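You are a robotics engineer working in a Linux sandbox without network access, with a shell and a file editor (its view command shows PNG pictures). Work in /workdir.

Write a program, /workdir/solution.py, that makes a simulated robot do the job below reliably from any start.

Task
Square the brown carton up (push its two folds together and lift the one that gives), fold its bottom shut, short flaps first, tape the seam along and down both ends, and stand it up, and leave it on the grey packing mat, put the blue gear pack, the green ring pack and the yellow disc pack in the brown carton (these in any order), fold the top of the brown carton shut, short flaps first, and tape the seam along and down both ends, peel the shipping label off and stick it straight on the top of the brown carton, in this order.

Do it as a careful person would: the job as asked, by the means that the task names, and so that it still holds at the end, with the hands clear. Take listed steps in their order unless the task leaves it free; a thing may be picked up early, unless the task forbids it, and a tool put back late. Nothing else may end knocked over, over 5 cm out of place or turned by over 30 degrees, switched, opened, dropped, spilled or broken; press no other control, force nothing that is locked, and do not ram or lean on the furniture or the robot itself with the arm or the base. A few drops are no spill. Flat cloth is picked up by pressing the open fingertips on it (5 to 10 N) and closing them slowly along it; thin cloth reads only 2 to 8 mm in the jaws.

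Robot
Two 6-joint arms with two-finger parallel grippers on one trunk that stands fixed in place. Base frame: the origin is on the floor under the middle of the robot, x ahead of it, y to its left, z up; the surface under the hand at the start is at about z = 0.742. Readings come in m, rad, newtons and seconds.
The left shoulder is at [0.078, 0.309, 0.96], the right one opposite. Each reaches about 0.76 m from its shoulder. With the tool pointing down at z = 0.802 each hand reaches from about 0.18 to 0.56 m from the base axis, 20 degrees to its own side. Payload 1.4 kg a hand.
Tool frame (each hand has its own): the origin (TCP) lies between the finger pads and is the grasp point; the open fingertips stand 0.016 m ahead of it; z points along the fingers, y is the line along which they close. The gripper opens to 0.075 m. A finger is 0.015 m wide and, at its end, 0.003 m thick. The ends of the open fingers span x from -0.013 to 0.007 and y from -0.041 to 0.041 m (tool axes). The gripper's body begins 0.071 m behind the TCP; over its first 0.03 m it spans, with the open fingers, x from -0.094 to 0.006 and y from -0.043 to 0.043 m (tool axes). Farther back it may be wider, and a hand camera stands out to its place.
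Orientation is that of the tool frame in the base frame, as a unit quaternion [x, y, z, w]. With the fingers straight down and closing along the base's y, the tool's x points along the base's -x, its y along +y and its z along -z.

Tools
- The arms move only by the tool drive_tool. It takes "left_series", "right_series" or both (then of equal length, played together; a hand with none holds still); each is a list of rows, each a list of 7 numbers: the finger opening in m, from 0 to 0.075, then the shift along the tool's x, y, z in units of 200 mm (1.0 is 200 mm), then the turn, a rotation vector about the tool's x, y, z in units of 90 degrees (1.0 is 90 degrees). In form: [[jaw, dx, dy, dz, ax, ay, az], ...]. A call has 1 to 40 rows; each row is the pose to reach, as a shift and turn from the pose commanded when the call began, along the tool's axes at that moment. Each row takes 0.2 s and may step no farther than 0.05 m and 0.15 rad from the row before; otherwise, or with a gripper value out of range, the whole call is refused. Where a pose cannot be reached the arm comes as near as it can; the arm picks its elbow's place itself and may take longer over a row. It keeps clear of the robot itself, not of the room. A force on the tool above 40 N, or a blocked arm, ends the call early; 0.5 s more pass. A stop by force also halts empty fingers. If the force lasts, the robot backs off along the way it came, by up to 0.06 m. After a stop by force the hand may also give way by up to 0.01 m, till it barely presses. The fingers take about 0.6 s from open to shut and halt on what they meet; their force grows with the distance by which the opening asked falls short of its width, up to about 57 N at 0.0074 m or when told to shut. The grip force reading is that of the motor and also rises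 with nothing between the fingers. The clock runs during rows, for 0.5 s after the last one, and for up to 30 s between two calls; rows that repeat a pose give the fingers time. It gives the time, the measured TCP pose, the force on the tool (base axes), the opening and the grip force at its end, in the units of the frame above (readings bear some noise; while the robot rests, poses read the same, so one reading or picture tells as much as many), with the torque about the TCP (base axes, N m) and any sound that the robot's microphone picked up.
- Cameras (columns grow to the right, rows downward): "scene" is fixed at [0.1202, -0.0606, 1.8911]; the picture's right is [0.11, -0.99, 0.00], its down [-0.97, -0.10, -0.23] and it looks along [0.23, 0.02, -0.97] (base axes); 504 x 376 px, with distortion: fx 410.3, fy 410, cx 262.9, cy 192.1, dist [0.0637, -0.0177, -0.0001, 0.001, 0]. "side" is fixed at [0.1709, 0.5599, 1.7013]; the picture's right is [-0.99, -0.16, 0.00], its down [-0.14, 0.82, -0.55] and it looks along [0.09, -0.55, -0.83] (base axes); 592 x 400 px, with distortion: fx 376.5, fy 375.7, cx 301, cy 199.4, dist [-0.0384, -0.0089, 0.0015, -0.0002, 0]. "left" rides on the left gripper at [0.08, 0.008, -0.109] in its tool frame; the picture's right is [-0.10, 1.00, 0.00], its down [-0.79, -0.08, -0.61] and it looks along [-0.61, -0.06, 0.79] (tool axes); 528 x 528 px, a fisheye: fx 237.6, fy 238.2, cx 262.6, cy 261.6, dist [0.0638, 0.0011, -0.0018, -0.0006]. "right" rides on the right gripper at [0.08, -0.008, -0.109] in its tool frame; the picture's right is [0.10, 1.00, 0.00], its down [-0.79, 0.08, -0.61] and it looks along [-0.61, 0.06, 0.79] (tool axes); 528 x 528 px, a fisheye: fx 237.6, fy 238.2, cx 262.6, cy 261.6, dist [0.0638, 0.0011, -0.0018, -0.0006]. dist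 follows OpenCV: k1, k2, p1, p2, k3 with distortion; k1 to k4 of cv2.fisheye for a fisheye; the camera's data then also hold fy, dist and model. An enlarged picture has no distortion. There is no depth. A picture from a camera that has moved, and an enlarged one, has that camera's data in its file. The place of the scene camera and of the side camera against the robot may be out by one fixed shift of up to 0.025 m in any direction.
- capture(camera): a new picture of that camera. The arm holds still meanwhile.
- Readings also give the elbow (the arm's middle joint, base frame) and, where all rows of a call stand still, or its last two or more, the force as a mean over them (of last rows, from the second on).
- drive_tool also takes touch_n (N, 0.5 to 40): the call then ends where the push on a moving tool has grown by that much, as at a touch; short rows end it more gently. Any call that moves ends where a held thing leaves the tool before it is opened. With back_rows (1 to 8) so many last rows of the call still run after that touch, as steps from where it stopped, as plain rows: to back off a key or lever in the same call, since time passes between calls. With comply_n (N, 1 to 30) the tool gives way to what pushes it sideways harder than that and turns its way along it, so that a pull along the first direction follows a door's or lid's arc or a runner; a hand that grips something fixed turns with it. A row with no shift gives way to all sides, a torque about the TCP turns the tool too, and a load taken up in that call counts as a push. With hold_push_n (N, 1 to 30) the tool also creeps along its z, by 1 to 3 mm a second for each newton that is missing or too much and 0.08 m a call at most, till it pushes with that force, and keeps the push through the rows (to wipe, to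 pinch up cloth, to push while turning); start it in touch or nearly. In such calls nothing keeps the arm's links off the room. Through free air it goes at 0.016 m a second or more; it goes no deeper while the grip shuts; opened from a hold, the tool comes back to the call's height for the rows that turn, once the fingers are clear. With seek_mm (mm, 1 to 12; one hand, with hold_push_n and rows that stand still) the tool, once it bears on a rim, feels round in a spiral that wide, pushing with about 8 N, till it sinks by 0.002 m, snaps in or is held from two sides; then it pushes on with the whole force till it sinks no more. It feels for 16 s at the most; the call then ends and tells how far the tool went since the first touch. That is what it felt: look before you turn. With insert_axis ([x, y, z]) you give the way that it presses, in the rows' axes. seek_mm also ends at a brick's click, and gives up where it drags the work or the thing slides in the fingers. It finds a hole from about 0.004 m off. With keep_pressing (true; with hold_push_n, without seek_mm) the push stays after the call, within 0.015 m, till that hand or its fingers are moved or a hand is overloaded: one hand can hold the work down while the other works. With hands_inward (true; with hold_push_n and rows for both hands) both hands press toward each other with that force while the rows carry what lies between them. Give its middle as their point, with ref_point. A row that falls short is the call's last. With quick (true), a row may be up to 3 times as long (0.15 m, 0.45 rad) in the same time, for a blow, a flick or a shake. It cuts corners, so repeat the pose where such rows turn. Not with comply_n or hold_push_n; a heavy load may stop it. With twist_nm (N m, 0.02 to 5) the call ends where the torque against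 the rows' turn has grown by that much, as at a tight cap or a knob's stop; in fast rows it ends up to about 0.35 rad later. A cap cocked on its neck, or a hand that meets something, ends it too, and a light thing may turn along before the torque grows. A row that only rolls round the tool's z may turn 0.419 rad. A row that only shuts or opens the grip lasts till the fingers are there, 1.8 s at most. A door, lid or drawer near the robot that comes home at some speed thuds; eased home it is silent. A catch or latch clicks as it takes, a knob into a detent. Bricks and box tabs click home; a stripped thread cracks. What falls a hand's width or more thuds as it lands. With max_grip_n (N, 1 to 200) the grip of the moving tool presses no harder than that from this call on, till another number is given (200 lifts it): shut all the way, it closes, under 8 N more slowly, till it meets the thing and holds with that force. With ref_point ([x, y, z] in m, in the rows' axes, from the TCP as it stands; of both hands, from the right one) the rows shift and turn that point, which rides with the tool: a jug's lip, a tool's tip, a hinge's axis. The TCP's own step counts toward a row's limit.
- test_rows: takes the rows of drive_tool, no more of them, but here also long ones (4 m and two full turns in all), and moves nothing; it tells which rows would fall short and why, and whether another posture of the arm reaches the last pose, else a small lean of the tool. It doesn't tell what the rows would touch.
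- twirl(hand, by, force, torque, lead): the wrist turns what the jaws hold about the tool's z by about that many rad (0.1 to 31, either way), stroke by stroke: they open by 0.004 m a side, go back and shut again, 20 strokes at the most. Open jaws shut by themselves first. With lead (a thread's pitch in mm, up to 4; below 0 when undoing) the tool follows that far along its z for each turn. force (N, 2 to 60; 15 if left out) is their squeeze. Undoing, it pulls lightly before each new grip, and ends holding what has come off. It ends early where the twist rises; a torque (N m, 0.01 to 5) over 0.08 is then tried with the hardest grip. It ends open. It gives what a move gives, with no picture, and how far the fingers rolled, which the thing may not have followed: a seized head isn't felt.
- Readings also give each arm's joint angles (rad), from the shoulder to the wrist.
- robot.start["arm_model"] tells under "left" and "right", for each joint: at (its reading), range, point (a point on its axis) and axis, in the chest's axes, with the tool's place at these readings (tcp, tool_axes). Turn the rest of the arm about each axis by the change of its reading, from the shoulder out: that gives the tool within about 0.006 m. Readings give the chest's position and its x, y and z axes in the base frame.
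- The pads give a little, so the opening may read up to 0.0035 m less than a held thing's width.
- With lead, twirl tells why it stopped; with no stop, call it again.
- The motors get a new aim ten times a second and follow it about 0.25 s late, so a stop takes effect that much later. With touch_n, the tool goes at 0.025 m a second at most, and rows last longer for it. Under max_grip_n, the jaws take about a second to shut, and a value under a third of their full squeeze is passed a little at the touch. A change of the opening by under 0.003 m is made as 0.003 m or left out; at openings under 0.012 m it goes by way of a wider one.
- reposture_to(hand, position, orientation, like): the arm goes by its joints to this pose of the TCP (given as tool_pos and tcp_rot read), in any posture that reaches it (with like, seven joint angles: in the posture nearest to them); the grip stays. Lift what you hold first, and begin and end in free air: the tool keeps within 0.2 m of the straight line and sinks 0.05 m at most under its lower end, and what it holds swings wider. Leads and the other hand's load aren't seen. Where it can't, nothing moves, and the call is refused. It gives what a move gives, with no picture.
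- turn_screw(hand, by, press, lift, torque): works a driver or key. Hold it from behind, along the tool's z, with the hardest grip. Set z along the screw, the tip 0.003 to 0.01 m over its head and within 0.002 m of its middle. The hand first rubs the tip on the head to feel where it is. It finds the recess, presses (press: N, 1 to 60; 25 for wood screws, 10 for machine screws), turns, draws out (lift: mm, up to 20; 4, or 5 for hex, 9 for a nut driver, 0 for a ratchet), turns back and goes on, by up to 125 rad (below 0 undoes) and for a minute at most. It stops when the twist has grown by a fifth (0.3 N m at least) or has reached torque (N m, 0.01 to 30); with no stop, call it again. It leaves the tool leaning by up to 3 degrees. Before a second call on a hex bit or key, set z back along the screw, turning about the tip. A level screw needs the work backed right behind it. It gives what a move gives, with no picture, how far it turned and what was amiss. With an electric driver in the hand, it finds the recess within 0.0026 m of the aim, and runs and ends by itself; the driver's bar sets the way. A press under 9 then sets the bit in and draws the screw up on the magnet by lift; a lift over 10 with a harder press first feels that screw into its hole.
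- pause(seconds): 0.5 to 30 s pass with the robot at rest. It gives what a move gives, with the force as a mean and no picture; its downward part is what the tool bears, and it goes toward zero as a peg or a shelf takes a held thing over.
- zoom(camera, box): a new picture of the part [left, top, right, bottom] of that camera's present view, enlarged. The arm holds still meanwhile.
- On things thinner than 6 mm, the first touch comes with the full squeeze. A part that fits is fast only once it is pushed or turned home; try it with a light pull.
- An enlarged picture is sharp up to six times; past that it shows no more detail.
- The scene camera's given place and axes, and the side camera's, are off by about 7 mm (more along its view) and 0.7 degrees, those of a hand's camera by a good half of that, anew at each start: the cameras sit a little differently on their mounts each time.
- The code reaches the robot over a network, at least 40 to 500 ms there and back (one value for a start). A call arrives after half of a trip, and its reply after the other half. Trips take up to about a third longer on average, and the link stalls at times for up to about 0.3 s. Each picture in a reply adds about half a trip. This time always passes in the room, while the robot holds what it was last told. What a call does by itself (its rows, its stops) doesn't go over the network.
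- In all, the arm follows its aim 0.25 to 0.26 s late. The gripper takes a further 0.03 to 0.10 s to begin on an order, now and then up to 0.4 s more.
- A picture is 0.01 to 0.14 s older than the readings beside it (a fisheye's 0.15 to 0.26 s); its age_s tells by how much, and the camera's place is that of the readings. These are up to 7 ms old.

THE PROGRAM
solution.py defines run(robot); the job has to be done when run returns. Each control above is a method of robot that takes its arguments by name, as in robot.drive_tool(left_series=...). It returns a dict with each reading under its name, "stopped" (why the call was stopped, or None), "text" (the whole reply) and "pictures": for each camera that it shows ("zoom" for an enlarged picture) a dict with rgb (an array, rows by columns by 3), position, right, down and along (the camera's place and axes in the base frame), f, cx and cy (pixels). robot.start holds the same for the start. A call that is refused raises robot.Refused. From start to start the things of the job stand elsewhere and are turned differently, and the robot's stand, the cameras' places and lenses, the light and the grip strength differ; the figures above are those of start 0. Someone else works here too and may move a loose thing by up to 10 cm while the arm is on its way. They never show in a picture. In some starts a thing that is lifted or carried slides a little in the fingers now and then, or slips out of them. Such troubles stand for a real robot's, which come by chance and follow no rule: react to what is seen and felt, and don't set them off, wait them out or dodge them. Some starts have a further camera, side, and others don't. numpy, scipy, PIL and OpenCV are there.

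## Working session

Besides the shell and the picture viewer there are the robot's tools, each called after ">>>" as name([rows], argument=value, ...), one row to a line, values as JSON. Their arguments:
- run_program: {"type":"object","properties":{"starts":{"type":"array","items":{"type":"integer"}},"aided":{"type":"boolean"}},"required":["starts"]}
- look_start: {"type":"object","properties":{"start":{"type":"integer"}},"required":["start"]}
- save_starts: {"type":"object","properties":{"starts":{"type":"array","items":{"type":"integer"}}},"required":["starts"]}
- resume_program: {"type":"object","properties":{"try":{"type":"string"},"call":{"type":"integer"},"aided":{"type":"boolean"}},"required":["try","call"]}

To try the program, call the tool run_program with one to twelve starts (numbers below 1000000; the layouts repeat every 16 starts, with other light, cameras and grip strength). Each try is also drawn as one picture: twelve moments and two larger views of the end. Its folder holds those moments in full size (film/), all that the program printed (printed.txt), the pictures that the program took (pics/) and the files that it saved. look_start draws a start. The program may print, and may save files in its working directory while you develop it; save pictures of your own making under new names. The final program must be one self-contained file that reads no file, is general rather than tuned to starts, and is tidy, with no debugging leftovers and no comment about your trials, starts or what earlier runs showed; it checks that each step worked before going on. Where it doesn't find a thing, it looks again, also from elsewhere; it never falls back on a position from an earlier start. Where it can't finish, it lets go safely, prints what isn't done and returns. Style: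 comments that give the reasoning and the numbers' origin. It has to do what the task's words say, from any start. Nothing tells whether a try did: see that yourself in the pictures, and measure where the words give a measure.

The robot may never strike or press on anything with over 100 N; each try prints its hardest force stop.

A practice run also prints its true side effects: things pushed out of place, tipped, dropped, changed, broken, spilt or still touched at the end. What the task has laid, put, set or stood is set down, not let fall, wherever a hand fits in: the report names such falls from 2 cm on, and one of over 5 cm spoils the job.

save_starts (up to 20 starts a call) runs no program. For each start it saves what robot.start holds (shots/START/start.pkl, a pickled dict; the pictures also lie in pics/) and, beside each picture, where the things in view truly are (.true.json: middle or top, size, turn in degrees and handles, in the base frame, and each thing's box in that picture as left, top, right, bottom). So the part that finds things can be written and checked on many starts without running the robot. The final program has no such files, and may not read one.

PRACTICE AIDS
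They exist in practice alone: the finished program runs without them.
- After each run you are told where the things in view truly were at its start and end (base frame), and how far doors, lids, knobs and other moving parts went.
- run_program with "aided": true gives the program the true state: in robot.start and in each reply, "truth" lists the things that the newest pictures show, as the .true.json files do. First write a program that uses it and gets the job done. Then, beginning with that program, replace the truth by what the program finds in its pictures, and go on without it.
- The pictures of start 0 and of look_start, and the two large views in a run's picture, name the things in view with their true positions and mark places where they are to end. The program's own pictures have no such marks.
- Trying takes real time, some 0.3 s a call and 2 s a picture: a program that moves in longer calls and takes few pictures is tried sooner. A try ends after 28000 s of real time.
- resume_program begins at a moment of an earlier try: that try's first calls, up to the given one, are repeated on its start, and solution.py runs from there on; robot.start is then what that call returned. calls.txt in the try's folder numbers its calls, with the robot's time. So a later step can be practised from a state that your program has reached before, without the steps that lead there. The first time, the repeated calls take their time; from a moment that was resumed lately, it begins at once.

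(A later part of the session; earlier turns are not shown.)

```bash
cd /workdir; cat prog/p3_vision.py
```

```text
# ---------------------------------------------------------------------------------------------------------
# Pictures, and fitting shapes to them
# ---------------------------------------------------------------------------------------------------------
# Colours are told by the logarithms of red / green and green / blue, less those of the white table. These
# keep their values through shadow, exposure and colour cast. The third range is the logarithm of the brightness
# against the picture's light parts. All were measured in hand pictures.
COLOURS = {"card": ((0.11, 0.34), (0.17, 0.56), (-2.4, 9)),
           "blue": ((-0.9, -0.17), (-0.9, -0.15), (-2.4, 9)),
           "green": ((-1.0, -0.2), (0.05, 0.7), (-2.4, 9)),
           "yellow": ((-0.12, 0.3), (0.62, 2.0), (-2.4, 9)),
           "orange": ((0.32, 0.75), (0.55, 1.4), (-2.4, 9)),
           "red": ((0.55, 1.8), (-0.15, 0.5), (-2.4, 9)),
           "dark": ((-0.2, 0.1), (-0.25, 0.15), (-9, -0.72)),
           "white": ((-0.15, 0.15), (-0.2, 0.2), (-0.5, 9))}
MAT_TINT = vec(-0.04, -0.05)


class View:
    """A picture of a hand's fisheye camera, and where that camera truly stood."""

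    def __init__(self, picture, frame):
        self.lens, self.frame = picture, frame
        self.rgb = cv2.GaussianBlur(picture["rgb"].astype(np.float32), (0, 0), 0.6)
        self.log = np.log(cv2.GaussianBlur(self.rgb, (0, 0), 0.7) + 2)
        self.white, self.masks = np.zeros(2), {}
        rows, columns = np.indices(self.rgb.shape[:2])
        self.shown = (np.hypot(columns - picture["cx"], rows - picture["cy"]) < 1.16 * picture["f"]).astype(np.uint8)
        self.light = np.percentile(self.log[self.shown > 0, 1], 92)

    def project(self, points):
        p = (points - place(self.frame)) @ axes(self.frame)
        off_axis = norm(p[..., :2]) + 1e-12
        angle = np.minimum(np.arctan2(off_axis, p[..., 2]), 1.7)
        radius = angle * np.polyval([*self.lens["dist"][::-1], 1], angle ** 2)
        focal = vec(self.lens["f"], self.lens["fy"])
        return p[..., :2] * (radius / off_axis)[..., None] * focal + (self.lens["cx"], self.lens["cy"])

    @staticmethod
    def sample(image, pixels):
        """The image's values at any array of pixels; zero outside."""
        flat = pixels.reshape(-1, 2).astype(np.float32)
        grid = np.resize(flat, (len(flat) // 1024 + 1, 1024, 2))
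        values = cv2.remap(image, grid, None, cv2.INTER_LINEAR)
        return values.reshape(-1, *image.shape[2:])[:len(flat)].reshape(pixels.shape[:-1] + image.shape[2:])

    def sees(self, points):
        return self.sample(self.shown, self.project(points)) > 0

    def hide(self, spheres):
        """Blanks an arm: its spheres, and the hulls of both fingers and of the gripper's body."""
        distance = norm(spheres[:, :3] - place(self.frame))
        pixels = self.project(spheres[:, :3]).astype(np.int32)
        for first, last in ((0, 28), (28, 56), (56, 71)):
            hull = cv2.convexHull(pixels[first:last])
            if self.lens["f"] * 1.6 > np.ptp(hull, axis=0).max() or distance[first:last].max() < 0.25:
                cv2.fillConvexPoly(self.shown, hull, 0)
        for pixel, radius, away in zip(pixels, spheres[:, 3] + 0.004, distance):
            if away > 0.09:     # nearer ones are the camera and its stalk
                cv2.circle(self.shown, pixel.tolist(), int(self.lens["f"] * radius / away) + 2, 0, -1)

    def hide_box(self, frame, half):
        """Blanks the top and the +x side of a box."""
        for face in (((1, 1, 1), (-1, 1, 1), (-1, -1, 1), (1, -1, 1)), ((1, 1, 1), (1, -1, 1), (1, -1, -1), (1, 1, -1))):
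            rim = carry(frame, polygon(half * face, 0.005)[0])
            cv2.fillPoly(self.shown, [self.project(rim).astype(np.int32)], 0)

    def tint(self, log):
        return -np.diff(log, axis=-1) - self.white

    def coloured(self, log, colour):
        low, high = np.transpose(COLOURS[colour])
        values = np.concatenate([self.tint(log), log.max(-1, keepdims=True) - self.light], -1)
        # An overexposed channel is in truth brighter than it reads, so a ratio may be larger, too.
        glare = np.concatenate([log[..., :2] > math.log(246), log[..., :1] > 9], -1) * np.maximum(low, 0) * 0.6
        return ((values > low - glare) & (values < high)).all(-1)

    def shows(self, points, colour):
        """+1 where a point's pixel has the colour, -1 where it hasn't, 0 where the picture can't tell."""
        if colour not in self.masks:
            mask = self.coloured(self.log, colour).astype(np.uint8) * self.shown
            if colour in ("blue", "green", "yellow"):       # the packs' white labels count as part of them
                mask = cv2.morphologyEx(mask, cv2.MORPH_CLOSE, np.ones((3, 3)))
                for contour in cv2.findContours(mask, cv2.RETR_EXTERNAL, cv2.CHAIN_APPROX_SIMPLE)[0]:
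                    cv2.fillConvexPoly(mask, cv2.convexHull(contour), 1)
            self.masks[colour] = (2 * mask.astype(np.float32) - 1) * self.shown
        return self.sample(self.masks[colour], self.project(points))

    def edges(self, points, along, outward, reach, accept):
        """Searches across the image of each edge point, `reach` pixels either way, for the nearest strong step
        whose colours inside and outside pass `accept`. Gives pixels, normals, and which were found."""
        pixels = self.project(points)
        tangent = unit(self.project(points + 0.001 * along) - pixels)
        normal = tangent[:, ::-1] * (-1, 1)
        normal *= np.sign(((self.project(points + 0.001 * outward) - pixels) * normal).sum(1))[:, None]
        offsets = np.arange(-reach - 3, reach + 3.1, 0.5)
        line = pixels[:, None] + offsets[:, None] * normal[:, None]
        rgb = sum(self.sample(self.rgb, line + k * tangent[:, None]) for k in (-1.5, 0, 1.5)) / 3
        log, shown = np.log(rgb + 2), self.sample(self.shown, line) > 0
        size = norm(rgb[:, 4:] - rgb[:, :-4])[:, 3:-3]
        before, here, after = size[:, :-2], size[:, 1:-1], size[:, 2:]
        contrast = here / (norm(rgb[:, 6:-6]) + 20)
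        good = (here > before) & (here >= after) & (contrast > 0.04) & shown[:, :-12] & shown[:, 12:]
        good &= accept(log[:, 1:-11], log[:, 11:-1])
        score = good * np.minimum(contrast, 0.15) * np.exp(-(offsets[6:-6] / reach) ** 2)
        pick = np.arange(len(points)), score.argmax(1)
        peak = (before[pick] - after[pick]) / (before[pick] - 2 * here[pick] + after[pick] - 1e-6)
        found = offsets[6:-6][pick[1]] + 0.25 * np.clip(peak, -1, 1)
        return pixels + found[:, None] * normal, normal, good[pick]


def search(score, mean, cov, counts, rng):
    """Cross-entropy search: draws guesses, keeps the best tenth and draws again round those."""
    best, spread = np.array([mean], float), cov
    for count in counts:
        guesses = best[rng.integers(0, len(best), count)] + rng.multivariate_normal(0 * mean, spread, count)
        guesses = np.vstack([best, guesses])
        doubt = ((guesses - mean) @ np.linalg.inv(cov) * (guesses - mean)).sum(1)
        best = guesses[np.argsort(0.002 * doubt - score(guesses))[:max(count // 25, 4)]]
        spread = 0.25 * spread + 0.3 * np.cov(best.T).reshape(cov.shape) * (len(best) > len(mean))
    return best[0]


def refine(views, frames, outline, x, mean, cov, reaches):
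    """Fits the parameters x of a shape to edges, with shrinking reach (pixels). frames(x) gives the poses of its
    parts; outline(view, frames) its edge points in that view: part, place, direction and outward normal in the
    part's frame, and the test of their colours. Gives x, its covariance, and the share of points that fit."""
    prior = np.linalg.inv(cov)
    for reach in reaches:
        matches, expected, now = [], 0, frames(x)
        for view in views:
            part, local, along, outward, accept = outline(view, now)
            points = np.einsum("nij,nj->ni", axes(now)[part], local) + place(now)[part]
            along, outward = (np.einsum("nij,nj->ni", axes(now)[part], d) for d in (along, outward))
            pixels, normal, found = view.edges(points, along, outward, reach, accept)
            matches.append((view, part[found], local[found], pixels[found], normal[found]))
            expected += view.sees(points).sum()

        def misses(guess):
            T = frames(guess)
            return np.concatenate([
                ((view.project(np.einsum("nij,nj->ni", axes(T)[part], local) + place(T)[part]) - pixels)
                 * normal).sum(1) for view, part, local, pixels, normal in matches])

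        J, miss, scale = slope(misses, x), misses(x), max(0.25 * reach, 0.6)
        step = np.zeros(len(x))
        for _ in range(5):
            # Neighbouring points err alike, so each counts as if it were some times less sure.
            weight = 1 / (1 + ((miss + J @ step) / scale) ** 2) ** 2 / (1.5 * scale) ** 2
            information = J.T @ (J * weight[:, None]) + prior
            step = -np.linalg.solve(information, J.T @ (weight * miss) + prior @ (x - mean))
        x = x + step
    return x, np.linalg.inv(information), (np.abs(misses(x)) < 1.2).sum() / max(expected, 30)


def polygon(corners, spacing, closed=True):
    """Points along a line of corners, with its direction there."""
    corners = np.array(corners, float)
    points, along = [], []
    for a, b in zip(corners, np.roll(corners, -1, 0)[:len(corners) - (not closed)]):
        count = max(int(norm(b - a) / spacing), 2)
        points += list(np.linspace(a, b, count + 2)[1:-1])
        along += [unit(b - a)] * count
    return np.array(points), np.array(along)


# ---------------------------------------------------------------------------------------------------------
# Calibration by the mat's outline and by the fingers' own outline
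# ---------------------------------------------------------------------------------------------------------
MAT_Z, TABLE_Z = 0.742, 0.740
MAT_HALF = vec(0.16, 0.215, 0.001)      # measured in pictures
MAT_POINTS, MAT_ALONG = polygon([MAT_HALF * (i, j, 0) for i, j in ((1, 1), (-1, 1), (-1, -1), (1, -1))], 0.008)
MAT_OUTWARD = np.cross(MAT_ALONG, Z)
# What the arm's model leaves unexplained in one picture (m, rad).
PICTURE_SD = np.r_[np.full(3, 0.0007), np.radians([0.15] * 3)]


def mat_to_table(inside, outside):
    """The table is about e^0.65 times as bright as the mat, alike in all three colours."""
    step = outside - inside
    return (step.min(-1) > 0.3) & (step.max(-1) < 1.0) & (np.ptp(step, axis=-1) < 0.22)


def mat_likeness(view, mats, width):
    """For a stack of mat poses: the share of the outline that has mat just inside and table just outside."""
    inside, outside = (view.project(carry(mats, MAT_POINTS[::3] + MAT_OUTWARD[::3] * w)) for w in (-width, width))
    shown = view.sample(view.shown, inside) * view.sample(view.shown, outside)
    return (mat_to_table(view.sample(view.log, inside), view.sample(view.log, outside)) * shown).mean(-1)


def fit_mat(view, mat, cov):
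    """The twist by which the camera stood off view.frame, given its covariance; and how well the mat fits."""
    def seen_as(twist):
        return view.frame @ inverse(nudged(view.frame, twist)) @ mat

    def outline(*_):
        return np.zeros(len(MAT_POINTS), int), MAT_POINTS, MAT_ALONG, MAT_OUTWARD, mat_to_table

    none = np.zeros(6)
    doubt = np.percentile(norm(slope(lambda t: view.project(carry(seen_as(t), MAT_POINTS)), none)
                               @ np.linalg.cholesky(cov)).max(1), 75)
    guess = none
    if doubt > 2.5:     # pixels
        guess = search(lambda t: sum(mat_likeness(view, seen_as(t), w) for w in (0.005, 0.012, 0.025)),
                       none, cov, (3000, 800, 800, 800, 800), np.random.default_rng(0))
    return refine([view], lambda t: seen_as(t)[None], outline, guess, none, cov, (7, 5, 3, 2))


def learn(arm, J, cov, change, cov_after):
    """Passes what was learnt about a quantity (slope J by the arm's errors) on to these errors."""
    gain = arm.error_cov @ J.T @ np.linalg.inv(cov)
    arm.set_error(arm.error + gain @ change)
    arm.error_cov = arm.error_cov - gain @ (cov - cov_after) @ gain.T


def given_frame(picture):
    return pose(picture["position"], np.transpose([picture["right"], picture["down"], picture["along"]]))


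def camera_model(arm, picture):
    """The camera's true pose as a function of the arm's errors."""
    mount, angles = inverse(arm.reading) @ given_frame(picture), arm.link_angles()
    return lambda error: arm.pose_at(angles, error) @ nudged(mount, error[12:])


def take_view(rig, arm):
    """A picture of this hand. Where the mat shows, it corrects the camera's pose and the arm's model."""
    picture = rig.read(rig.robot.capture(camera=arm.name))["pictures"][arm.name]
    camera = camera_model(arm, picture)
    view = View(picture, camera(arm.error))
    view.fit = 0
    for each in rig.arms:
        view.hide(each.spheres(each.joints(each.pose)[0], each.gap))
    view.hide_box(*rig.boxes["crossbar"])
    if rig.mat is not None:
        J = slope(lambda error: twist_between(view.frame, camera(error)), arm.error)
        loaded = norm(arm.push) + 9.81 * arm.mass
        cov = J @ arm.error_cov @ J.T + np.diag((PICTURE_SD * (1 + loaded / 2)) ** 2)
        twist, cov_after, view.fit = fit_mat(view, rig.mat, cov)
        if view.fit > 0.25 and twist @ np.linalg.solve(cov, twist) < 50:
            learn(arm, J, cov, twist, cov_after)
            view.frame = nudged(view.frame, twist)
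            inside, outside = (view.sample(view.log, view.project(carry(rig.mat, MAT_POINTS + MAT_OUTWARD * w)))
                               for w in (-0.005, 0.005))
            good = mat_to_table(inside, outside)
            if good.sum() > 25:
                arm.tints.append(np.median(view.tint(inside[good]), 0) - MAT_TINT)
    if arm.tints:
        view.white = np.median(arm.tints, 0)
    return view


def calibrate_mount(arm, views, given_mount):
    """Ties the fingertips to the camera. The brightest value of each pixel over several pictures shows the dark
    open fingers on a light ground; their outline (tool frame) was measured in such pictures."""
    corners = [(-0.0391, 0.0378, -0.03), (-0.0078, 0.0378, 0.016), (0.0052, 0.0378, 0.016),
               (0.0052, 0.0406, 0.016), (0.0077, 0.0438, -0.0141), (0.0077, 0.0505, -0.03)]
    points, along = polygon(corners, 0.0025, closed=False)
    outward = np.where(points[:, 1:2] < 0.0379, -Y, np.where(points[:, 2:] > 0.0159, Z, Y))
    points, along, outward = (np.vstack([a, a * (1, -1, 1)]) for a in (points, along, outward))
    view = View(dict(views[0].lens, rgb=np.max([v.lens["rgb"] for v in views], 0)), given_mount)

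    def seen_as(twist):
        return given_mount @ inverse(nudged(given_mount, twist))

    def likeness(twists):
        inside, outside = (view.sample(view.log, view.project(carry(seen_as(twists), points + outward * w)))
                           for w in (-0.0012, 0.0012))
        return np.clip((outside - inside).min(-1), 0, 0.8).mean(-1)

    def outline(*_):
        return np.zeros(len(points), int), points, along, outward, lambda i, o: (o - i).min(-1) > 0.35

    mean, cov = arm.error[12:], arm.error_cov[12:, 12:]
    guess = search(likeness, mean, 2 * cov, (2000, 500, 500, 500), np.random.default_rng(0))
    twist, cov_after, fit = refine([view], lambda t: seen_as(t)[None], outline, guess, mean, cov, (5, 3, 3))
    if fit > 0.6:
        learn(arm, np.eye(18)[12:], cov, twist - mean, cov_after)


def in_sight(arm, tools, points):
    """For a stack of tool poses: the share of the points that the hand's camera shows beside its fingers."""
    p = (carry(inverse(tools), points) - camera_place(arm.name)) @ turn(Y, -37.7)
    angle = np.arctan2(norm(p[..., :2]), p[..., 2])
    down, aside = np.moveaxis(unit(p[..., :2]) * angle[..., None] * (-1, 1), -1, 0)
    return ((angle < 1.08) & (down < np.maximum(-0.1, np.abs(aside) - 0.42))).mean(-1)


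def viewpoints(rig, arm, points, distance, elevation=(35, 90), count=3000):
    """Tool poses, free and within reach, from which the camera shows most of the points; and that share."""
    rng = rig.rng
    R = attitude(rng.uniform(-180, 180, count), 90 - rng.uniform(*elevation, count), rng.uniform(-180, 180, count))
    eye = points.mean(0) - R @ (turn(Y, -10) @ Z) * rng.uniform(*distance, (count, 1))
    tools = holding(eye, R, camera_place(arm.name))
    tools = tools[arm.joints(tools)[1] > 0.2][:300]
    tools = tools[gaps(arm.spheres(arm.joints(tools)[0]), rig.obstacles(), rig.other(arm).body()).min(-1) > 0.03]
    return tools, in_sight(arm, tools, points)


def find_mat(rig):
    """First sight of the mat, from high over the middle of the right arm's reach."""
    arm = rig.right
    for y, azimuth in ((-0.25, 0), (-0.2, 30), (-0.35, -15)):
        rig.travel(arm, pose((0.33, y, 1.03), attitude(azimuth, 20)))
        view = take_view(rig, arm)

        def mats(x):    # the mat's x and y, and a turn of the camera
            moved = nudged(view.frame, np.concatenate([0 * x[..., 2:], x[..., 2:]], -1))
            return view.frame @ inverse(moved) @ flat_pose(x[..., 0], x[..., 1], 0, MAT_Z)

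        x = search(lambda x: sum(mat_likeness(view, mats(x), w) for w in (0.005, 0.012, 0.025)),
                   vec(0.48, y, 0, 0, 0), np.diag(vec(0.12, 0.14, 0.035, 0.035, 0.06) ** 2),
                   (20000, 3000, 1500, 1500, 1500, 1500), rig.rng)
        rig.mat = flat_pose(x[0], x[1], 0, MAT_Z)
        if take_view(rig, arm).fit > 0.45:
            return
        rig.mat, arm.error_cov = None, np.diag(ERROR_SD ** 2)
        arm.set_error(ERROR_MEAN)
    raise Mishap("the grey mat is not to be seen")


def calibrate(rig, arm):
    """Looks at the mat from where the arm's model is least sure, till five pictures have shown it well.
    Gives these, and the hand's mean place in them: true, and as read."""
    outline, views, places = carry(rig.mat, MAT_POINTS[::4]), [], []
    for _ in range(10):
        tools, share = viewpoints(rig, arm, outline, (0.28, 0.62), (25, 90))
        tools = tools[share >= min(0.8, 0.9 * share.max())][:25]
        angles = arm.joints(tools)[0] - arm.error[:6]
        J = slope(lambda error: twist_between(tools, arm.pose_at(angles, error)), arm.error)
        doubt = np.linalg.slogdet(J @ arm.error_cov @ J.transpose(0, 2, 1) + np.diag(PICTURE_SD ** 2))[1]
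        rig.travel(arm, tools[np.argmax(doubt - norm(angles - arm.q) if views else -norm(angles - arm.q))], OPEN)
        view = take_view(rig, arm)
        if view.fit > 0.4:
            views.append(view)
            places.append((place(arm.pose), place(arm.reading)))
        if len(views) == 5:
            calibrate_mount(arm, views, inverse(arm.reading) @ given_frame(view.lens))
            return views, np.mean(places, 0)
    raise Mishap(f"the {arm.name} camera doesn't show the mat well enough")


def get_bearings(rig):
    """Finds the mat and calibrates both arms by it. Gives the pictures that were taken on the way."""
    # Till the things are found, all the table counts as covered a hand high.
    rig.boxes["unseen"] = pose((0.7, 0, MAT_Z)), vec(0.6, 1.2, 0.09)
    rig.park(rig.left)
    find_mat(rig)
    # A leaflet on a stand leans back behind the mat; the arms keep out of that whole space.
    leaflet, half = pose((0.39, -0.09, 0.07), turn(Y, 36)), vec(0.11, 0.3, 0.2)
    rig.boxes["leaflet"] = rig.mat @ leaflet, half
    views, (true, read) = calibrate(rig, rig.right)
    # The first sight of the mat was some centimetres off, and the arm's base has taken that up. Readings of
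    # the hand's place err by only a few millimetres, so they tell how to move everything back.
    back = pose(read * (1, 1, 0), spin(Z, -rig.right.error[11])) @ pose(-true * (1, 1, 0))
    rig.mat = back @ rig.mat
    rig.boxes["leaflet"] = rig.mat @ leaflet, half
    origin, error = pose(ARM_BASE["right"]), rig.right.error.copy()
    error[6:12] = twist_between(origin, back @ rig.right.base() @ origin)
    rig.right.set_error(error)
    for view in views:
        view.frame = back @ view.frame
    rig.park(rig.right)
    return views + calibrate(rig, rig.left)[0]
```

```bash
cd /workdir; cat prog/p4_things.py
```

```text
# ---------------------------------------------------------------------------------------------------------
# The things of the job, as sets of boxes that are fitted to the pictures
# ---------------------------------------------------------------------------------------------------------
def cast(eye, points, frames, halves):
    """Where the rays from the eye through the points enter each box: 1 is at the point, inf is a miss."""
    turned = np.swapaxes(axes(frames), -1, -2).astype(np.float32)
    start = turned @ (eye - place(frames))[..., None].astype(np.float32)
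    pace = 1 / (turned @ (points - eye).T.astype(np.float32) + 1e-9)
    middle, reach = -start * pace, halves[:, :, None].astype(np.float32) * np.abs(pace)
    enter, leave = (middle - reach).max(-2), (middle + reach).min(-2)
    return np.where((enter < leave) & (enter > 0), enter, np.float32(np.inf))


def box_edges(halves, spacing):
    """Points along the edges of boxes: the box's number, the place, the direction, and both faces' normals."""
    rows = []
    for part, half in enumerate(halves):
        for k, i, j in itertools.product(range(3), (-1, 1), (-1, 1)):
            along, one, two = np.roll(np.eye(3), -k, 0) * vec(1, i, j)[:, None]
            count = int(2 * half[k] / spacing)
            rows += [np.r_[part, (one + two + along * u) * half, along, one, two]
                     for u in (np.arange(count) + 0.5) / max(count, 1) * 2 - 1]
    rows = np.array(rows)
    return (rows[:, 0].astype(int), *np.split(rows[:, 1:], 4, 1))


class Thing:
    """A rigid thing. `parts` are its boxes: colour, pose in the thing's frame, half sizes. `unseen` are more
    boxes, which count only for keeping clear."""

    def __init__(self, name, parts, rest_z, spacing=0.006, unseen=()):
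        self.name, self.rest_z, self.unseen = name, rest_z, unseen
        self.colours, self.local, self.halves = (np.array(column) for column in zip(*parts))
        self.edges = box_edges(self.halves, spacing)
        self.pose, self.form = None, np.zeros(0)        # `form` holds the angles of what can move in it
        self.share = 0                                  # of its outline that fitted at the last look
        self.doubt = None

    def layout(self, form):
        return self.local

    def frames(self, x):
        """The poses of its boxes, for a twist from where it is thought to be, followed by a form."""
        return nudged(self.pose, x[..., :6])[..., None, :, :] @ self.layout(x[..., 6:])

    def boxes(self):
        return list(zip(self.pose @ self.layout(self.form), self.halves)) + [
            (self.pose @ frame, half) for frame, half in self.unseen]

    def corners(self):
        signs = np.array(list(itertools.product((-1, 1), repeat=3)))
        return np.vstack([carry(frame, signs * half) for frame, half in self.boxes()])

    def outline(self, view, frames):
        """The visible edges beyond which the camera sees the room, another colour or something well behind."""
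        part, local, along, one, two = self.edges
        eye, R = place(view.frame), axes(frames)[part]
        points, first, second = (np.einsum("nij,nj->ni", R, v) for v in (local, one, two))
        points += place(frames)[part]
        rim = ((eye - points) * first).sum(1) * ((eye - points) * second).sum(1) < 0
        part, local, along, one, two, points, first, second = (
            column[rim] for column in (*self.edges, points, first, second))
        inside, outside = (cast(eye, points + way * (first + second), frames, self.halves) for way in (-5e-4, 5e-4))
        distance = norm(points - eye)
        alone = np.isinf(outside.min(0)) | (self.colours[outside.argmin(0)] != self.colours[part])
        keep = ((1 - inside.min(0)) * distance < 0.004) & (alone | ((outside.min(0) - 1) * distance > 0.015))
        colours, alone = self.colours[part[keep]], alone[keep]

        def accept(log_inside, log_outside):
            good = np.zeros(log_inside.shape[:-1], bool)
            for colour in set(colours):
                mine = colours == colour
                good[mine] = view.coloured(log_inside[mine], colour) & ~(
                    alone[mine, None] & view.coloured(log_outside[mine], colour))
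            return good

        return part[keep], local[keep], along[keep], (one + two)[keep], accept

    def likeness(self, views, spread, rng):
        """A score for guesses: the rays through the thing that show its colour, less those that don't."""
        corners = self.corners()
        points = rng.uniform(corners.min(0) - spread - 0.015, corners.max(0) + spread + 0.015, (300, 3))
        shown = [np.array([view.shows(points, colour) for colour in self.colours]) for view in views]
        rays = np.arange(len(points))
        most = max(sum((s[0] > 0).sum() for s in shown), 20)

        def score(guesses):
            total = 0
            for view, colours in zip(views, shown):
                depth = cast(place(view.frame), points, self.frames(guesses), self.halves)
                total = total + (colours[depth.argmin(-2), rays] * np.isfinite(depth.min(-2))).sum(-1)
            return total / most

        return lambda guesses: np.concatenate([score(g) for g in np.array_split(guesses, len(guesses) // 100 + 1)])

    def fit(self, views, sd, counts=(), reaches=(6, 4, 3, 2)):
        """Corrects pose and form, which may be off by about `sd` (a twist, then the form's angles). With
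        `counts` a rough search by its colour comes first."""
        x = mean = np.r_[np.zeros(6), self.form]
        cov, rng = np.diag(np.square(sd)), np.random.default_rng(0)
        if counts:
            x = search(self.likeness(views, 1.5 * sd[:3], rng), mean, cov, counts, rng)
        x, cov, self.share = refine(views, self.frames, self.outline, x, mean, cov, reaches)
        self.pose, self.form, self.doubt = nudged(self.pose, x[:6]), x[6:], np.sqrt(np.diag(cov))
        return self.share

    def spot(self, views, mat):
        """Where on the table most pictures show its colour, at about the height of its middle."""
        points = carry(mat, np.moveaxis(np.mgrid[-0.2:0.3:0.008, -0.56:0.6:0.008, 0:1], 0, -1)[:, :, 0])
        points[..., 2] = self.rest_z
        votes = np.array([view.shows(points, self.colours[0]) for view in views])
        agreed = np.where(votes > 0, votes, 2 * votes).sum(0) / (np.abs(votes).sum(0) + 1)
        size = np.sort(self.halves[0])[1] / 0.008
        agreed = ndimage.gaussian_filter(np.maximum(agreed, 0), 0.7 * max(size, 2))
        return points[np.unravel_index(agreed.argmax(), agreed.shape)], agreed.max()


def on_table(shift, yaw):
    """The doubt of a pose on the table; its height and tilt are known but for errors of the cameras."""
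    return np.r_[shift, shift, 0.0015, np.radians([0.5, 0.5, yaw])]


def nearest_views(views, point, count):
    return sorted((view for view in views if view.sees(point)), key=lambda v: norm(place(v.frame) - point))[:count]


# Sizes of the packs, the gun and the feeder were measured in pictures.
PACK_SIZES = {"blue": vec(0.092, 0.048, 0.028), "green": vec(0.094, 0.048, 0.03), "yellow": vec(0.05, 0.05, 0.028)}
# The gun's frame: x from the handle to the head, y away from the roller's side, z along the roll's axis.
ROLL, ROLLER, HANDLE = vec(0.0368, 0.009, 0.001), vec(0.1415, -0.0505, 0), vec(-0.087, -0.018, 0)
# The feeder's frame: the label sticks out toward -y.
LABEL_HALF, LABEL_PLACE = vec(0.036, 0.023, 0.0003), vec(0, -0.06, 0.038)


def new_pack(colour):
    size = PACK_SIZES[colour]
    return Thing(colour + " pack", [(colour, np.eye(4), size / 2)], TABLE_Z + size[2] / 2, 0.004)


def new_gun():
    roll = [("orange", pose(ROLL, turn(Z, angle)), vec(0.0527, 0.0105, 0.024)) for angle in np.arange(8) * 22.5]
    return Thing("gun", roll + [("red", pose(HANDLE), vec(0.064, 0.0095, 0.0155))], TABLE_Z + 0.029,
                 unseen=[(pose((0.12, -0.04, 0)), vec(0.033, 0.023, 0.029))])


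def new_feeder():
    parts = [("dark", np.eye(4), vec(0.06, 0.059, 0.0375)), ("white", pose(LABEL_PLACE), LABEL_HALF)]
    return Thing("feeder", parts, TABLE_Z + 0.0375, 0.004)


# The carton, measured in pictures: length and width between its creases, thickness, and the flaps' length.
# The long flaps' creases lie 4 mm farther out than those of the short ones.
LENGTH, WIDTH, THICK, FLAP = 0.22, 0.15, 0.0035, 0.075
LONG_CREASE, SHORT_CREASE = 0.0505, 0.0466
FORM = "shear", "front", "right", "back", "left"


class Carton(Thing):
    """Its frame has x along its length and z toward the end that is being worked on. That end points up when
    the carton stands, and toward the flat pose's -y when it lies. The form holds the angle between its walls
    (90 when square), then the fold of the four flaps of that end and of the far end (0 open, 90 shut), in the
    order front (-y), right (+x), back, left."""

    def __init__(self):
        lengths, creases = (LENGTH, WIDTH) * 2, (LONG_CREASE, SHORT_CREASE) * 2
        walls = [vec(length, THICK, 2 * crease) / 2 for length, crease in zip(lengths, creases)]
        flaps = [vec(length - 0.007, THICK, FLAP) / 2 for length in lengths]
        super().__init__("carton", [("card", np.eye(4), half) for half in walls + flaps + flaps], MAT_Z, 0.008)
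        self.form, self.standing = np.r_[2.0, np.zeros(8)], False

    def layout(self, form):
        shear, none = form[..., 0], 0 * form[..., 0]
        side = np.stack([cosd(shear), sind(shear), none], -1) * WIDTH / 2
        # A lying carton rests on its front wall, so its middle sinks as it shears.
        middle = np.stack([none, (sind(shear) - 1) * WIDTH / 2 * (not self.standing), none], -1)
        walls = np.stack([pose(middle + offset, turn(Z, angle)) for offset, angle in (
            (-side, none), (X * LENGTH / 2, shear), (side, none + 180), (-X * LENGTH / 2, shear + 180))], -3)
        walls = walls @ pose(-Y * THICK / 2)
        creases = np.outer((LONG_CREASE, SHORT_CREASE) * 2, Z)
        near = walls @ pose(creases, turn(X, -form[..., 1:5])) @ pose(Z * FLAP / 2)
        far = walls @ pose(-creases, turn(X, form[..., 5:9])) @ pose(-Z * FLAP / 2)
        return np.concatenate([walls, near, far], -3)

    def posed(self, pose=None, **angles):
        """A copy that stands otherwise; `angles` may name shear, front, right, back and left."""
        other = copy.copy(self)
        other.pose = self.pose if pose is None else pose
        other.form = np.array([angles.get(name, now) for name, now in itertools.zip_longest(FORM, self.form)])
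        return other

    def crease(self, flap):
        """The frame of a flap's crease, by name: x along it, y into the carton, z along the open flap."""
        side = FORM.index(flap) - 1
        return self.pose @ self.layout(self.form)[side] @ pose(Z * self.halves[side, 2])

    def angle(self, name):
        return self.form[FORM.index(name)]

    def lay(self, x, y, yaw, standing):
        """Thinks of it as resting on the mat there."""
        self.standing = standing
        height = LONG_CREASE + (THICK / 2 if self.form[5] > 45 else FLAP) if standing else WIDTH / 2 + THICK
        self.pose = flat_pose(x, y, yaw, MAT_Z + height) @ pose(0 * Z, turn(X, 0 if standing else 90))

    @property
    def yaw(self):
        return heading(self.pose[:3, 0])

    @property
    def foot(self):
        """The flat pose on the mat under its middle."""
        return flat_pose(*place(self.pose)[:2], self.yaw, MAT_Z)


def find_anywhere(thing, views, mat, good=0.55):
    """Finds a thing that rests on the table, wherever and however it is turned. Its colour tells about where
    it is; the likeliest turns are then fitted one by one, till the share `good` of its outline fits."""
    point, agreed = thing.spot(views, mat)
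    near = nearest_views(views, point, 4)
    thing.share = 0
    if agreed < 0.1 or not near:
        return 0
    if isinstance(thing, Carton):
        thing.lay(*point[:2], 0, thing.standing)
    else:
        thing.pose = pose(point)
    rng, size, start = np.random.default_rng(0), np.ptp(thing.corners(), axis=0).max(), (thing.pose, thing.form)
    guesses = np.tile(np.r_[np.zeros(6), thing.form], (8, 120, 1))
    guesses[..., 5] = (np.arange(8)[:, None] + rng.random((8, 120))) * math.pi / 4
    guesses[..., :3] = rng.normal(0, 0.008 + 0.1 * size, (8, 120, 3)) * (1, 1, 0) - spin(
        Z, guesses[..., 5]) @ (place(thing.local[0]) * (1, 1, 0))
    scores = thing.likeness(near, size * vec(0.3, 0.3, 0), rng)(np.vstack(guesses)).reshape(8, -1)
    fits = []
    for sector in np.argsort(-scores.max(1)):
        thing.pose, thing.form = nudged(start[0], guesses[sector, scores[sector].argmax(), :6]), start[1]
        thing.fit(near, np.r_[on_table(0.015, 12), np.full(len(thing.form), 0.5)], (300, 120, 120))
        fits.append((thing.share, thing.pose, thing.form))
        if thing.share > good:
            break
    thing.share, thing.pose, thing.form = max(fits, key=lambda fit: fit[0])
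    return thing.share


def face_flat_right(carton, views):
    """A flat carton's outline is the same after a half turn, but the dark slots between its upper flaps lie off
    its middle, toward the left fold."""
    darkness = []
    for way in (1, -1):
        lines = np.array([[(way * (WIDTH - LENGTH) / 2 + x, side * y, 0.011) for x in np.arange(-6, 7) * 0.002]
                          for side in (-1, 1) for y in np.arange(0.06, 0.12, 0.01)])
        points = carry(carton.foot, lines)
        dips = [(np.median(log, -1) - log.min(-1))[view.sees(points).all(-1)]
                for view in views for log in [view.sample(view.log[..., 1], view.project(points))]]
        darkness.append(np.concatenate(dips + [[0]]).mean())
    note('   slots', fmt(darkness, 1, 2), level=2)  #dev
    if darkness[1] > darkness[0]:
        carton.lay(*place(carton.pose)[:2], carton.yaw + 180, False)
        carton.fit(views, np.r_[on_table(0.004, 2), np.full(9, 0.5)])


def look_from(rig, arm, points, distance=(0.22, 0.42), elevation=(35, 80), avoid=()):
    """Takes the hand by a short way to where its camera shows the points and much of the mat's outline, and
    takes a picture. It keeps away from the places of the views `avoid`."""
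    tools, share = viewpoints(rig, arm, points, distance, elevation)
    if not len(tools):
        raise Mishap(f"the {arm.name} camera finds no place to look from")
    way = norm((arm.joints(tools)[0] - arm.joints(arm.aim)[0]) * (1, 1, 1, 0.6, 0.6, 0.4))
    merit = 4 * share + in_sight(arm, tools, carry(rig.mat, MAT_POINTS[::6])) - 0.5 * way
    for view in avoid:
        merit -= np.exp(-(norm(carry(tools, camera_place(arm.name)) - place(view.frame)) / 0.15) ** 2)
    rig.travel(arm, tools[merit.argmax()])
    return take_view(rig, arm)
```

```bash
cd /workdir; cat prog/p5_carton.py prog/p6_flaps.py
```

```text
# ---------------------------------------------------------------------------------------------------------
# Handling the carton
# ---------------------------------------------------------------------------------------------------------
def see_carton(rig, carton, shift=0.008, yaw=4, shear=4, near=(4, 4, 4, 4), arms=None):
    """Looks from both sides and corrects the carton, which may be off by about so much (m, degrees)."""
    views = []
    for arm in arms or rig.arms:
        views.append(look_from(rig, arm, carton.corners(), avoid=views))
    sd = np.r_[on_table(shift, yaw), shear, near, [2] * 4]
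    before = carton.pose, carton.form
    if carton.fit(views, sd, reaches=(10, 7, 5, 3, 2)) < 0.65:
        first = carton.share, carton.pose, carton.form
        carton.pose, carton.form = before
        if carton.fit(views, 2.5 * sd, (1000, 400, 400, 400)) < first[0]:
            carton.share, carton.pose, carton.form = first
    report(rig, carton, views, before)  #dev
    return views


def slide_flat(rig, carton, goal):
    """Takes the flat carton between two fingertips, by its folds or its flaps' edges, and slides it toward the
    goal, turning it by 40 degrees at most. Pressed on from above, it would stick to the mat."""
    by = np.clip(wrap(heading(goal[:3, 0]) - carton.yaw), -40, 40)
    quarters = round((carton.yaw + by / 2 + 90) / 90)
    rightward, forward = (turn(Z, -90 * quarters) @ v for v in (X, Y))
    half = LONG_CREASE + FLAP if quarters % 2 else (LENGTH + WIDTH) / 2
    flanks = np.array([(x, y, -1) for x in (0, -1) for y in (-0.47, 0.47)]).T      # the shut fingers' edges

    def grip(arm, feet, offset):
        inward = -MIRROR[arm.name] * rightward
        spot = offset * forward - half * inward
        spot[2] = 0.002 if spot[0] < -0.1 else 0.0055       # the right part of the flat stands 5 mm off the mat
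        track = np.vstack([carry(feet[0], spot - 0.016 * inward + [0.035 * Z, 0 * Z]), carry(feet, spot)])
        normals = axes(feet) @ inward

        def make(azimuth, tilt, roll):
            R = attitude(heading(track[4] - ARM_BASE[arm.name]) + azimuth, tilt, roll)
            points = leading(R, normals[2])
            rise = rise_of(R, points)
            # The tip has to meet the low edge with its very end, or with a flank that doesn't hang over it.
            square = ((normals[::4] @ R @ flanks / (R @ flanks)[:, 2:]).max((1, 2)) < 0.3) & (rise < 0.0045)
            return only(square, holding(track + rise[:, None, None] * Z, R[:, None], points[:, None])), points

        return *rig.plan(arm, "slide the carton", make, [(-110, 0, 110), (5, 30, 55), (-180, 180)],
                         dict.fromkeys((0, 1, 4, 6), {}), gap=0, but=["carton"], beside=FAR_AWAY), normals

    def plan(option):
        end = flat_pose(*place(goal)[:2] + (0, option[0]), carton.yaw + by, MAT_Z)
        feet = blend(carton.foot, end, np.linspace(0, 1, 5)[:, None])
        return {arm: grip(arm, feet, option[1]) for arm in rig.arms}, end

    grips, end = first_of(plan, list(itertools.product((0, -0.025, 0.025), (0, -0.045, 0.045, -0.09, 0.09))))
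    for arm, (way, arm.point, normals) in grips.items():
        rig.travel(arm, way[0], 0)
        rig.settle(arm, way[1], step=0.012)
    rig.move({arm: shifted(way[2], 0.003 * normals[0]) for arm, (way, _, normals) in grips.items()}, step=0.005)
    rig.move({arm: way[2:] for arm, (way, _, normals) in grips.items()},
             {arm: 3 * normals for arm, (way, _, normals) in grips.items()}, step=0.01, least=3, rest=2)
    note('   lag', *(fmt(arm.where() - carry(arm.aim, arm.point)) + fmt(arm.force, 1) for arm in grips), level=2)  #dev
    rig.move({arm: shifted(way[-1], np.array([0 * Z, -0.01 * normals[-1], 0.04 * Z - 0.01 * normals[-1]]))
              for arm, (way, _, normals) in grips.items()}, {arm: np.zeros((3, 3)) for arm in grips}, least=2)
    carton.lay(*place(end)[:2], carton.yaw + by, False)


def square_up(rig, carton):
    """The lower long flap stands 4 mm proud of the short flap above it. The left fingertip pins that ledge
    while the right hand pushes the right fold in and lifts it. The creases spring back by about 50 degrees,
    so the walls are led on to their stop at 135."""
    left, right = rig.arms
    shear = carton.form[0]
    wall = carton.foot @ pose(-X * WIDTH / 2 * cosd(shear))     # under the middle of the front wall
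    ledge = -SHORT_CREASE - FLAP
    swept = wall @ pose((-0.1, 0, 0.08)), vec(0.2, -ledge, 0.07)        # by the rising flaps

    def make_pin(along, azimuth, tilt, roll):
        # The tip slides in just over the lower flap, till it has pushed the edge of the upper one on by 3 mm.
        R = attitude(carton.yaw + azimuth, tilt, roll)
        points = leading(R, wall[:3, 1])
        spots = np.c_[along, 0 * along + ledge, 0.0045 + rise_of(R, points)]
        track = spots[:, None] + [(0, -0.018, 0.025), (0, -0.014, 0), (0, 0.003, 0)]
        return holding(carry(wall, track), R[:, None], points[:, None]), points

    pin, left.point = rig.plan(left, "pin the carton", make_pin,
                               [(-0.03, 0.015, 0.022), (45, 65, 85), (35, 50, 56), (-105, -90, -75)],
                               {0: {}, 1: {}, 2: {"touched": [swept]}}, gap=0, but=["carton"], beside=FAR_AWAY)

    # The lower one of the open right fingers slips under the fold and follows the right wall round its crease.
    angles = np.linspace(max(shear - 10, 0), 138, 15)
    radius = WIDTH - 0.012 - 0.0002 * np.minimum(angles, 90)
    arc = np.c_[LENGTH / 2 + radius * cosd(angles), 0 * angles, 0.003 + radius * sind(angles)]
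    arc = np.vstack([arc[0] + (0.04, 0, 0.025), arc[0] + X * 0.035, arc])
    # Each of the four creases resists with some 0.2 N m more once it has yielded.
    pushes = np.interp(angles, (20, 90), (0, 5))[:, None] * np.c_[-sind(angles), 0 * angles, cosd(angles)]

    def make_lift(across, azimuth, tilt, side):
        side = np.where(side > 0, 1, -1)
        lower = np.outer(side, Y) * (OPEN / 2 + 0.0015) + TIP
        R = attitude(carton.yaw + azimuth, tilt, 90 * side)
        return holding(carry(wall, across[:, None, None] * Y + arc), R[:, None], lower[:, None]), lower

    lift, right.point = rig.plan(right, "lift the fold", make_lift,
                                 [(-0.04, -0.025, 0.04), (110, 135, 160), (35, 45, 55), (-1, 1)],
                                 {0: {"but": ()}, 1: {}, 2: {}, 11: {}, 16: {}}, gap=OPEN, but=["carton"],
                                 beside=left.spheres(left.joints(pin[2])[0], 0))
    rig.travel(right, lift[0], OPEN)
    rig.travel(left, pin[0], 0)
    rig.settle(left, pin[1], step=0.012)
    rig.shift(left, place(pin[2]) - place(pin[1]), step=0.004)
    rig.move({left: shifted(pin[2], -Z * 0.002)}, {left: 2 * wall[:3, 1] - 8 * Z}, least=4, rest=1)
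    rig.settle(right, lift[1], step=0.012)
    pushes = pushes @ axes(wall).T
    rig.move({right: lift[2:7]}, {right: pushes[:5]}, step=0.005)
    rig.move({right: lift[7:]}, {right: pushes[5:]}, step=0.008, rest=6)
    watch(rig, right, left)  #dev
    back = [k for k in range(13, -1, -1) if angles[k] > 65]
    rig.move({right: lift[2:][back]}, {right: 0 * Z}, step=0.012)
    rig.move({left: [pin[2], pin[0]], right: [right.aim, shifted(right.aim, wall[:3, 0] * 0.03)]},
             {left: np.zeros((2, 3))}, least=2)
    carton.pose = shifted(carton.pose, wall[:3, 0] * WIDTH / 2 * (cosd(84) - cosd(shear)))
    carton.form = carton.posed(shear=84).form


def stand_up(rig, carton, goal):
    """The right hand pinches the upper long flap, carries the lying carton to the goal and swings it up onto its
    far end. The wrist can't make the whole quarter turn, so the hand begins ahead of the flap. In the air the
    carton's weight bends that flap by some 11 degrees; it lands on its front edge and is tipped upright on that."""
    arm = rig.right
    edge = vec(0, -WIDTH / 2 - THICK, -LONG_CREASE - (THICK / 2 if carton.form[5] > 45 else FLAP))
    angles, lifts = vec(0, 15, 35, 55, 70, 70, 80, 90), vec(0, 0.02, 0.035, 0.035, 0.03, 0, 0, 0)
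    edges = blend(carton.foot @ pose(-Y * edge[2]), goal @ pose(Y * edge[1]), vec(0, 0.05, 0.4, 0.8, 1, 1, 1, 1)[:, None])
    poses = edges @ pose(np.outer(lifts, Z), turn(X, 90 - angles)) @ pose(-edge)
    crease = vec(WIDTH / 2 * cosd(carton.form[0]), WIDTH / 2 + THICK / 2, LONG_CREASE)
    level = carton.pose @ pose(crease, turn(X, carton.form[3]))

    def make(along, height, swing, ahead, behind, side):
        grips = pose(np.c_[along, 0 * along, height], turn(Y, swing) @ turn(Z, (side > 0) * 180) @ DOWN)
        leads = (np.outer(ahead, (1, 0.8, 0.4, 0, 0, 0, 0, 0)) - np.outer(behind, (0, 0, 0, 0, 0, 0, 0.4, 1))
                 + (0, 3, 8, 12, 11, 8, 3, 0))
        ways = poses @ pose(crease, turn(X, -leads)) @ grips[:, None]
        first, back = pose(place(level @ grips), axes(ways[:, 0])), (FLAP + 0.026 - height)[:, None]
        return [np.concatenate([shifted(first, back * level[:3, 2])[:, None], first[:, None], ways,
                                shifted(ways[:, -1], back * (Z - 0.5 * goal[:3, 1]))[:, None]], 1)]

    way, = rig.plan(arm, "stand the carton up", make,
                    [(-0.05, 0.01, 0.07), (0.03, 0.042, 0.055), (-25, 0, 45), (15, 22, 32), (0, 2, 14), (-1, 1)],
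                    {0: {}, 1: {"but": ()}, 3: {}, 6: {}, 9: {}, 10: {}}, gap=0.06, but=["carton"], beside=FAR_AWAY)
    arm.point = 0 * Z
    rig.park(rig.left)
    rig.travel(arm, way[0], 0.06)
    rig.move({arm: way[1]}, step=0.012, rest=1)
    rig.set_jaw(arm, 0)
    if not 0.0005 < arm.gap < 0.007:
        rig.set_jaw(arm, 0.06)
        rig.move({arm: way[0]})
        raise Mishap("the flap wasn't caught")
    rig.move({arm: way[2:7]}, step=0.012, rest=2)
    watch(rig, arm)  #dev
    rig.move({arm: way[7:-1]}, step=0.008, rest=2)
    watch(rig, arm)  #dev
    rig.set_jaw(arm, 0.04)
    rig.move({arm: way[-1]})
    carton.lay(*place(goal)[:2], heading(goal[:3, 0]), True)


# ---------------------------------------------------------------------------------------------------------
# Folding the flaps. A crease springs back to about 0.54 of the largest angle to which it was folded.
# ---------------------------------------------------------------------------------------------------------
# The four edges of the shut fingers: the corner of the tip where each begins, and its direction from there.
FINGER_CORNERS = np.array([(x, y, TIP[2]) for x in (0.005, -0.008) for y in (-0.003, 0.003)])
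FINGER_EDGES = np.array([(x, y, -1) for x in (0.03, -0.85) for y in (-0.47, 0.47)])


class Fold:
    """The plan to fold a flap. An edge of the shut fingers, which slants up toward the carton's middle, is laid
    across the flap's free edge and pressed down; later the fingertip comes to lie on the flap's face. Short flaps
    go right down into the carton, so that they come to rest level. Long ones end on the short ones."""

    def __init__(self, rig, arm, carton, flap):
        self.arm, self.carton, self.flap, self.short = arm, carton, flap, flap in ("left", "right")
        self.end, torque = (168, 0.27) if self.short else (94, 0.38)    # N m, measured; alike at all angles
        self.angles = angles = np.linspace(min(carton.angle(flap), 80), self.end, 9)
        crease, overhang = carton.crease(flap), 0.018
        rims = turn(X, -angles) @ (0, -THICK / 2, FLAP)

        def make(along, aside, roll, slant):
            R = turn(Y, aside) @ turn(Z, roll) @ DOWN
            edges = (FINGER_EDGES @ np.swapaxes(R, 1, 2))[..., 1:]
            lowest, rise = heading(edges).argmin(1), slant - heading(edges).min(1)
            extent = norm(edges)[np.arange(len(R)), lowest]
            leads = np.minimum(slant[:, None], 90 - angles)     # of the line from the fingertip to the flap's edge
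            tips = rims + along[:, None, None] * X - overhang * turn(X, leads)[..., 1]
            way = crease @ holding(tips, (turn(X, rise) @ R)[:, None], FINGER_CORNERS[lowest, None])
            levers = np.where(leads < slant[:, None], FLAP - overhang, FLAP * sind(angles + leads))
            pushes = -(axes(crease) @ turn(X, leads))[..., 2] * (torque / levers)[..., None]
            good = (extent > 0.65) & (heading(edges).max(1) + rise < 269 - self.end) & ((lowest < 2) != self.short)
            return (only(good, np.concatenate([shifted(way[:, :1], 0.025 * Z), way], 1)), pushes,
                    FINGER_CORNERS[lowest] + FINGER_EDGES[lowest] * (0.6 * overhang / extent)[:, None])

        # On a long flap the push has to point within the carton's footprint, or an empty carton would tip.
        ranges = [(-0.04, 0, 0.04), (-25, 0, 25), (60, 90, 120), (24, 30, 45)]
        if not self.short:
            s = 1 if (flap == "front") == (arm is rig.left) else -1     # the way along the crease that it points
            ranges = [(-0.07, 0, 0.07), np.sort(vec(-35, -60, -80) * s), vec(-60, 0, 60) + 90 - 90 * s, (28, 30, 33)]
        checks = {k + 1: {"touched": carton.posed(**{flap: angles[k]}).boxes()} for k in (0, 3, 5, 8)}
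        self.way, self.pushes, self.point = rig.plan(arm, f"fold the {flap} flap", make, ranges, checks,
                                                     gap=0, but=["carton"], beside=FAR_AWAY, tip=0.045)

    def spheres(self):
        return np.vstack(self.arm.spheres(self.arm.joints(self.way[::3])[0], 0))

    def run(self, rig, answer=None):
        """If the other hand helps, `answer` gives its pushes for those of the folding hand."""
        arm, other = self.arm, rig.other(self.arm)

        def move(way, pushes, **options):
            ways, forces = {arm: way}, {arm: np.reshape(pushes, (-1, 3))}
            if answer:
                ways[other], forces[other] = [other.aim] * len(way), answer(forces[arm])
            rig.move(ways, forces, **options)

        arm.point = self.point
        rig.travel(arm, self.way[0], 0)
        rig.settle(arm, shifted(self.way[1], 0.004 * Z), 0.002, step=0.01)
        move(self.way[1:], self.pushes * np.r_[0.7, np.ones(8)][:, None], step=0.007, least=2, rest=2)
        for _ in range(3):      # friction, or a rub on the neighbouring flap, may call for more
            lag = (carry(arm.aim, arm.point) - arm.where()) @ unit(arm.push)
            watch(rig, arm, other)  #dev
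            if lag < 0.003 or norm(arm.push) > 11:
                break
            move([arm.aim], arm.push + unit(arm.push) * min(SOFTNESS * lag, 3), least=2, rest=1)
        rest = 92 if self.short else 47
        back = list(self.way[1:-1][self.angles[:-1] > rest - 25][::-1])
        move(back + [shifted(back[-1], 0.025 * Z)], np.zeros((len(back) + 1, 3)), step=0.015)
        self.carton.form = self.carton.posed(**{self.flap: rest}).form


def pinch(rig, arm, way, opening):
    """Closes on a flap at the second pose of the way, coming from the first."""
    arm.point = 0 * Z
    rig.travel(arm, way[0], opening)
    rig.move({arm: way[1]}, step=0.012, rest=1)
    rig.set_jaw(arm, 0)
    if not 0.0005 < arm.gap < 0.007:        # the card reads about 0.003
        rig.set_jaw(arm, opening)
        rig.move({arm: way[0]})
        raise Mishap("the flap wasn't caught")


def back_left_wall(rig, carton, fold):
    """The left fingertip stands against the left wall from outside. Gives its way there, and its answer to a push."""
    arm, wall = rig.left, carton.crease("left")
    inward = wall[:3, 1]

    def make(along, depth, azimuth, tilt, roll):
        R = attitude(carton.yaw + azimuth, tilt, roll)
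        points = leading(R, inward)
        touch = holding(carry(wall, np.c_[along, 0 * along - THICK / 2, -depth]), R, points)
        return np.stack([shifted(touch, -0.025 * inward), touch], 1), points

    middle = carry(inverse(wall), carry(fold.way[-1], fold.point))[0]
    way, arm.point = rig.plan(arm, "back the carton", make,
                              [middle + vec(-0.015, 0, 0.015), (0.035, 0.055, 0.08), (-50, 0, 50), (45, 65, 90), (-180, 180)],
                              {0: {}, 1: {}}, gap=0, touched=carton.boxes(), but=["carton"], beside=fold.spheres())
    rig.travel(arm, way[0], 0)
    rig.settle(arm, way[1], step=0.008)
    return way, lambda pushes: np.outer(np.maximum(-pushes @ inward, 0), inward)


def steady_by_flap(rig, carton, fold):
    """The left hand pinches the open front flap and bears down on it. Gives its way, and its answer to a push."""
    arm, flap = rig.left, carton.crease("front") @ pose(0 * Z, turn(X, -carton.angle("front")))

    def make(along, height, tilt):
        grips = flap @ pose(np.c_[along, 0 * along, height], attitude(0, tilt))
        return [np.stack([grips @ pose(-Z * 0.06), grips], 1)]

    others = carton.boxes()[:4] + carton.boxes()[5:]
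    way, = rig.plan(arm, "steady the carton", make, [(-0.095, -0.085, -0.03), (0.03, 0.045, 0.06), (20, 55, 85)],
                    {0: {"but": ()}, 1: {}}, gap=0.03, touched=others, tip=0, but=["carton"], beside=fold.spheres())
    pinch(rig, arm, way, 0.03)
    rig.move({arm: arm.aim}, {arm: -8 * Z}, least=3)
    return way, lambda pushes: -8 * Z - pushes * (1, 1, 0)


def fold_flap(rig, carton, flap, light):
    """The left hand can't reach down into the carton, so the right one folds both short flaps. These take an
    outward push in the end, from which a light carton would tip if the left hand didn't help."""
    arms = [rig.left, rig.right] if flap == "front" else [rig.right, rig.left] if flap == "back" else [rig.right]
    fold = first_of(lambda arm: Fold(rig, arm, carton, flap), arms)
    if not (light and fold.short):
        rig.park(rig.other(fold.arm))
        return fold.run(rig)
    rig.park(rig.right)
    way, answer = (back_left_wall if flap == "left" else steady_by_flap)(rig, carton, fold)
    fold.run(rig, answer)
    rig.move({rig.left: rig.left.aim}, {rig.left: 0 * Z}, least=2)
    rig.set_jaw(rig.left, 0.03)
    rig.move({rig.left: way[0]})
```

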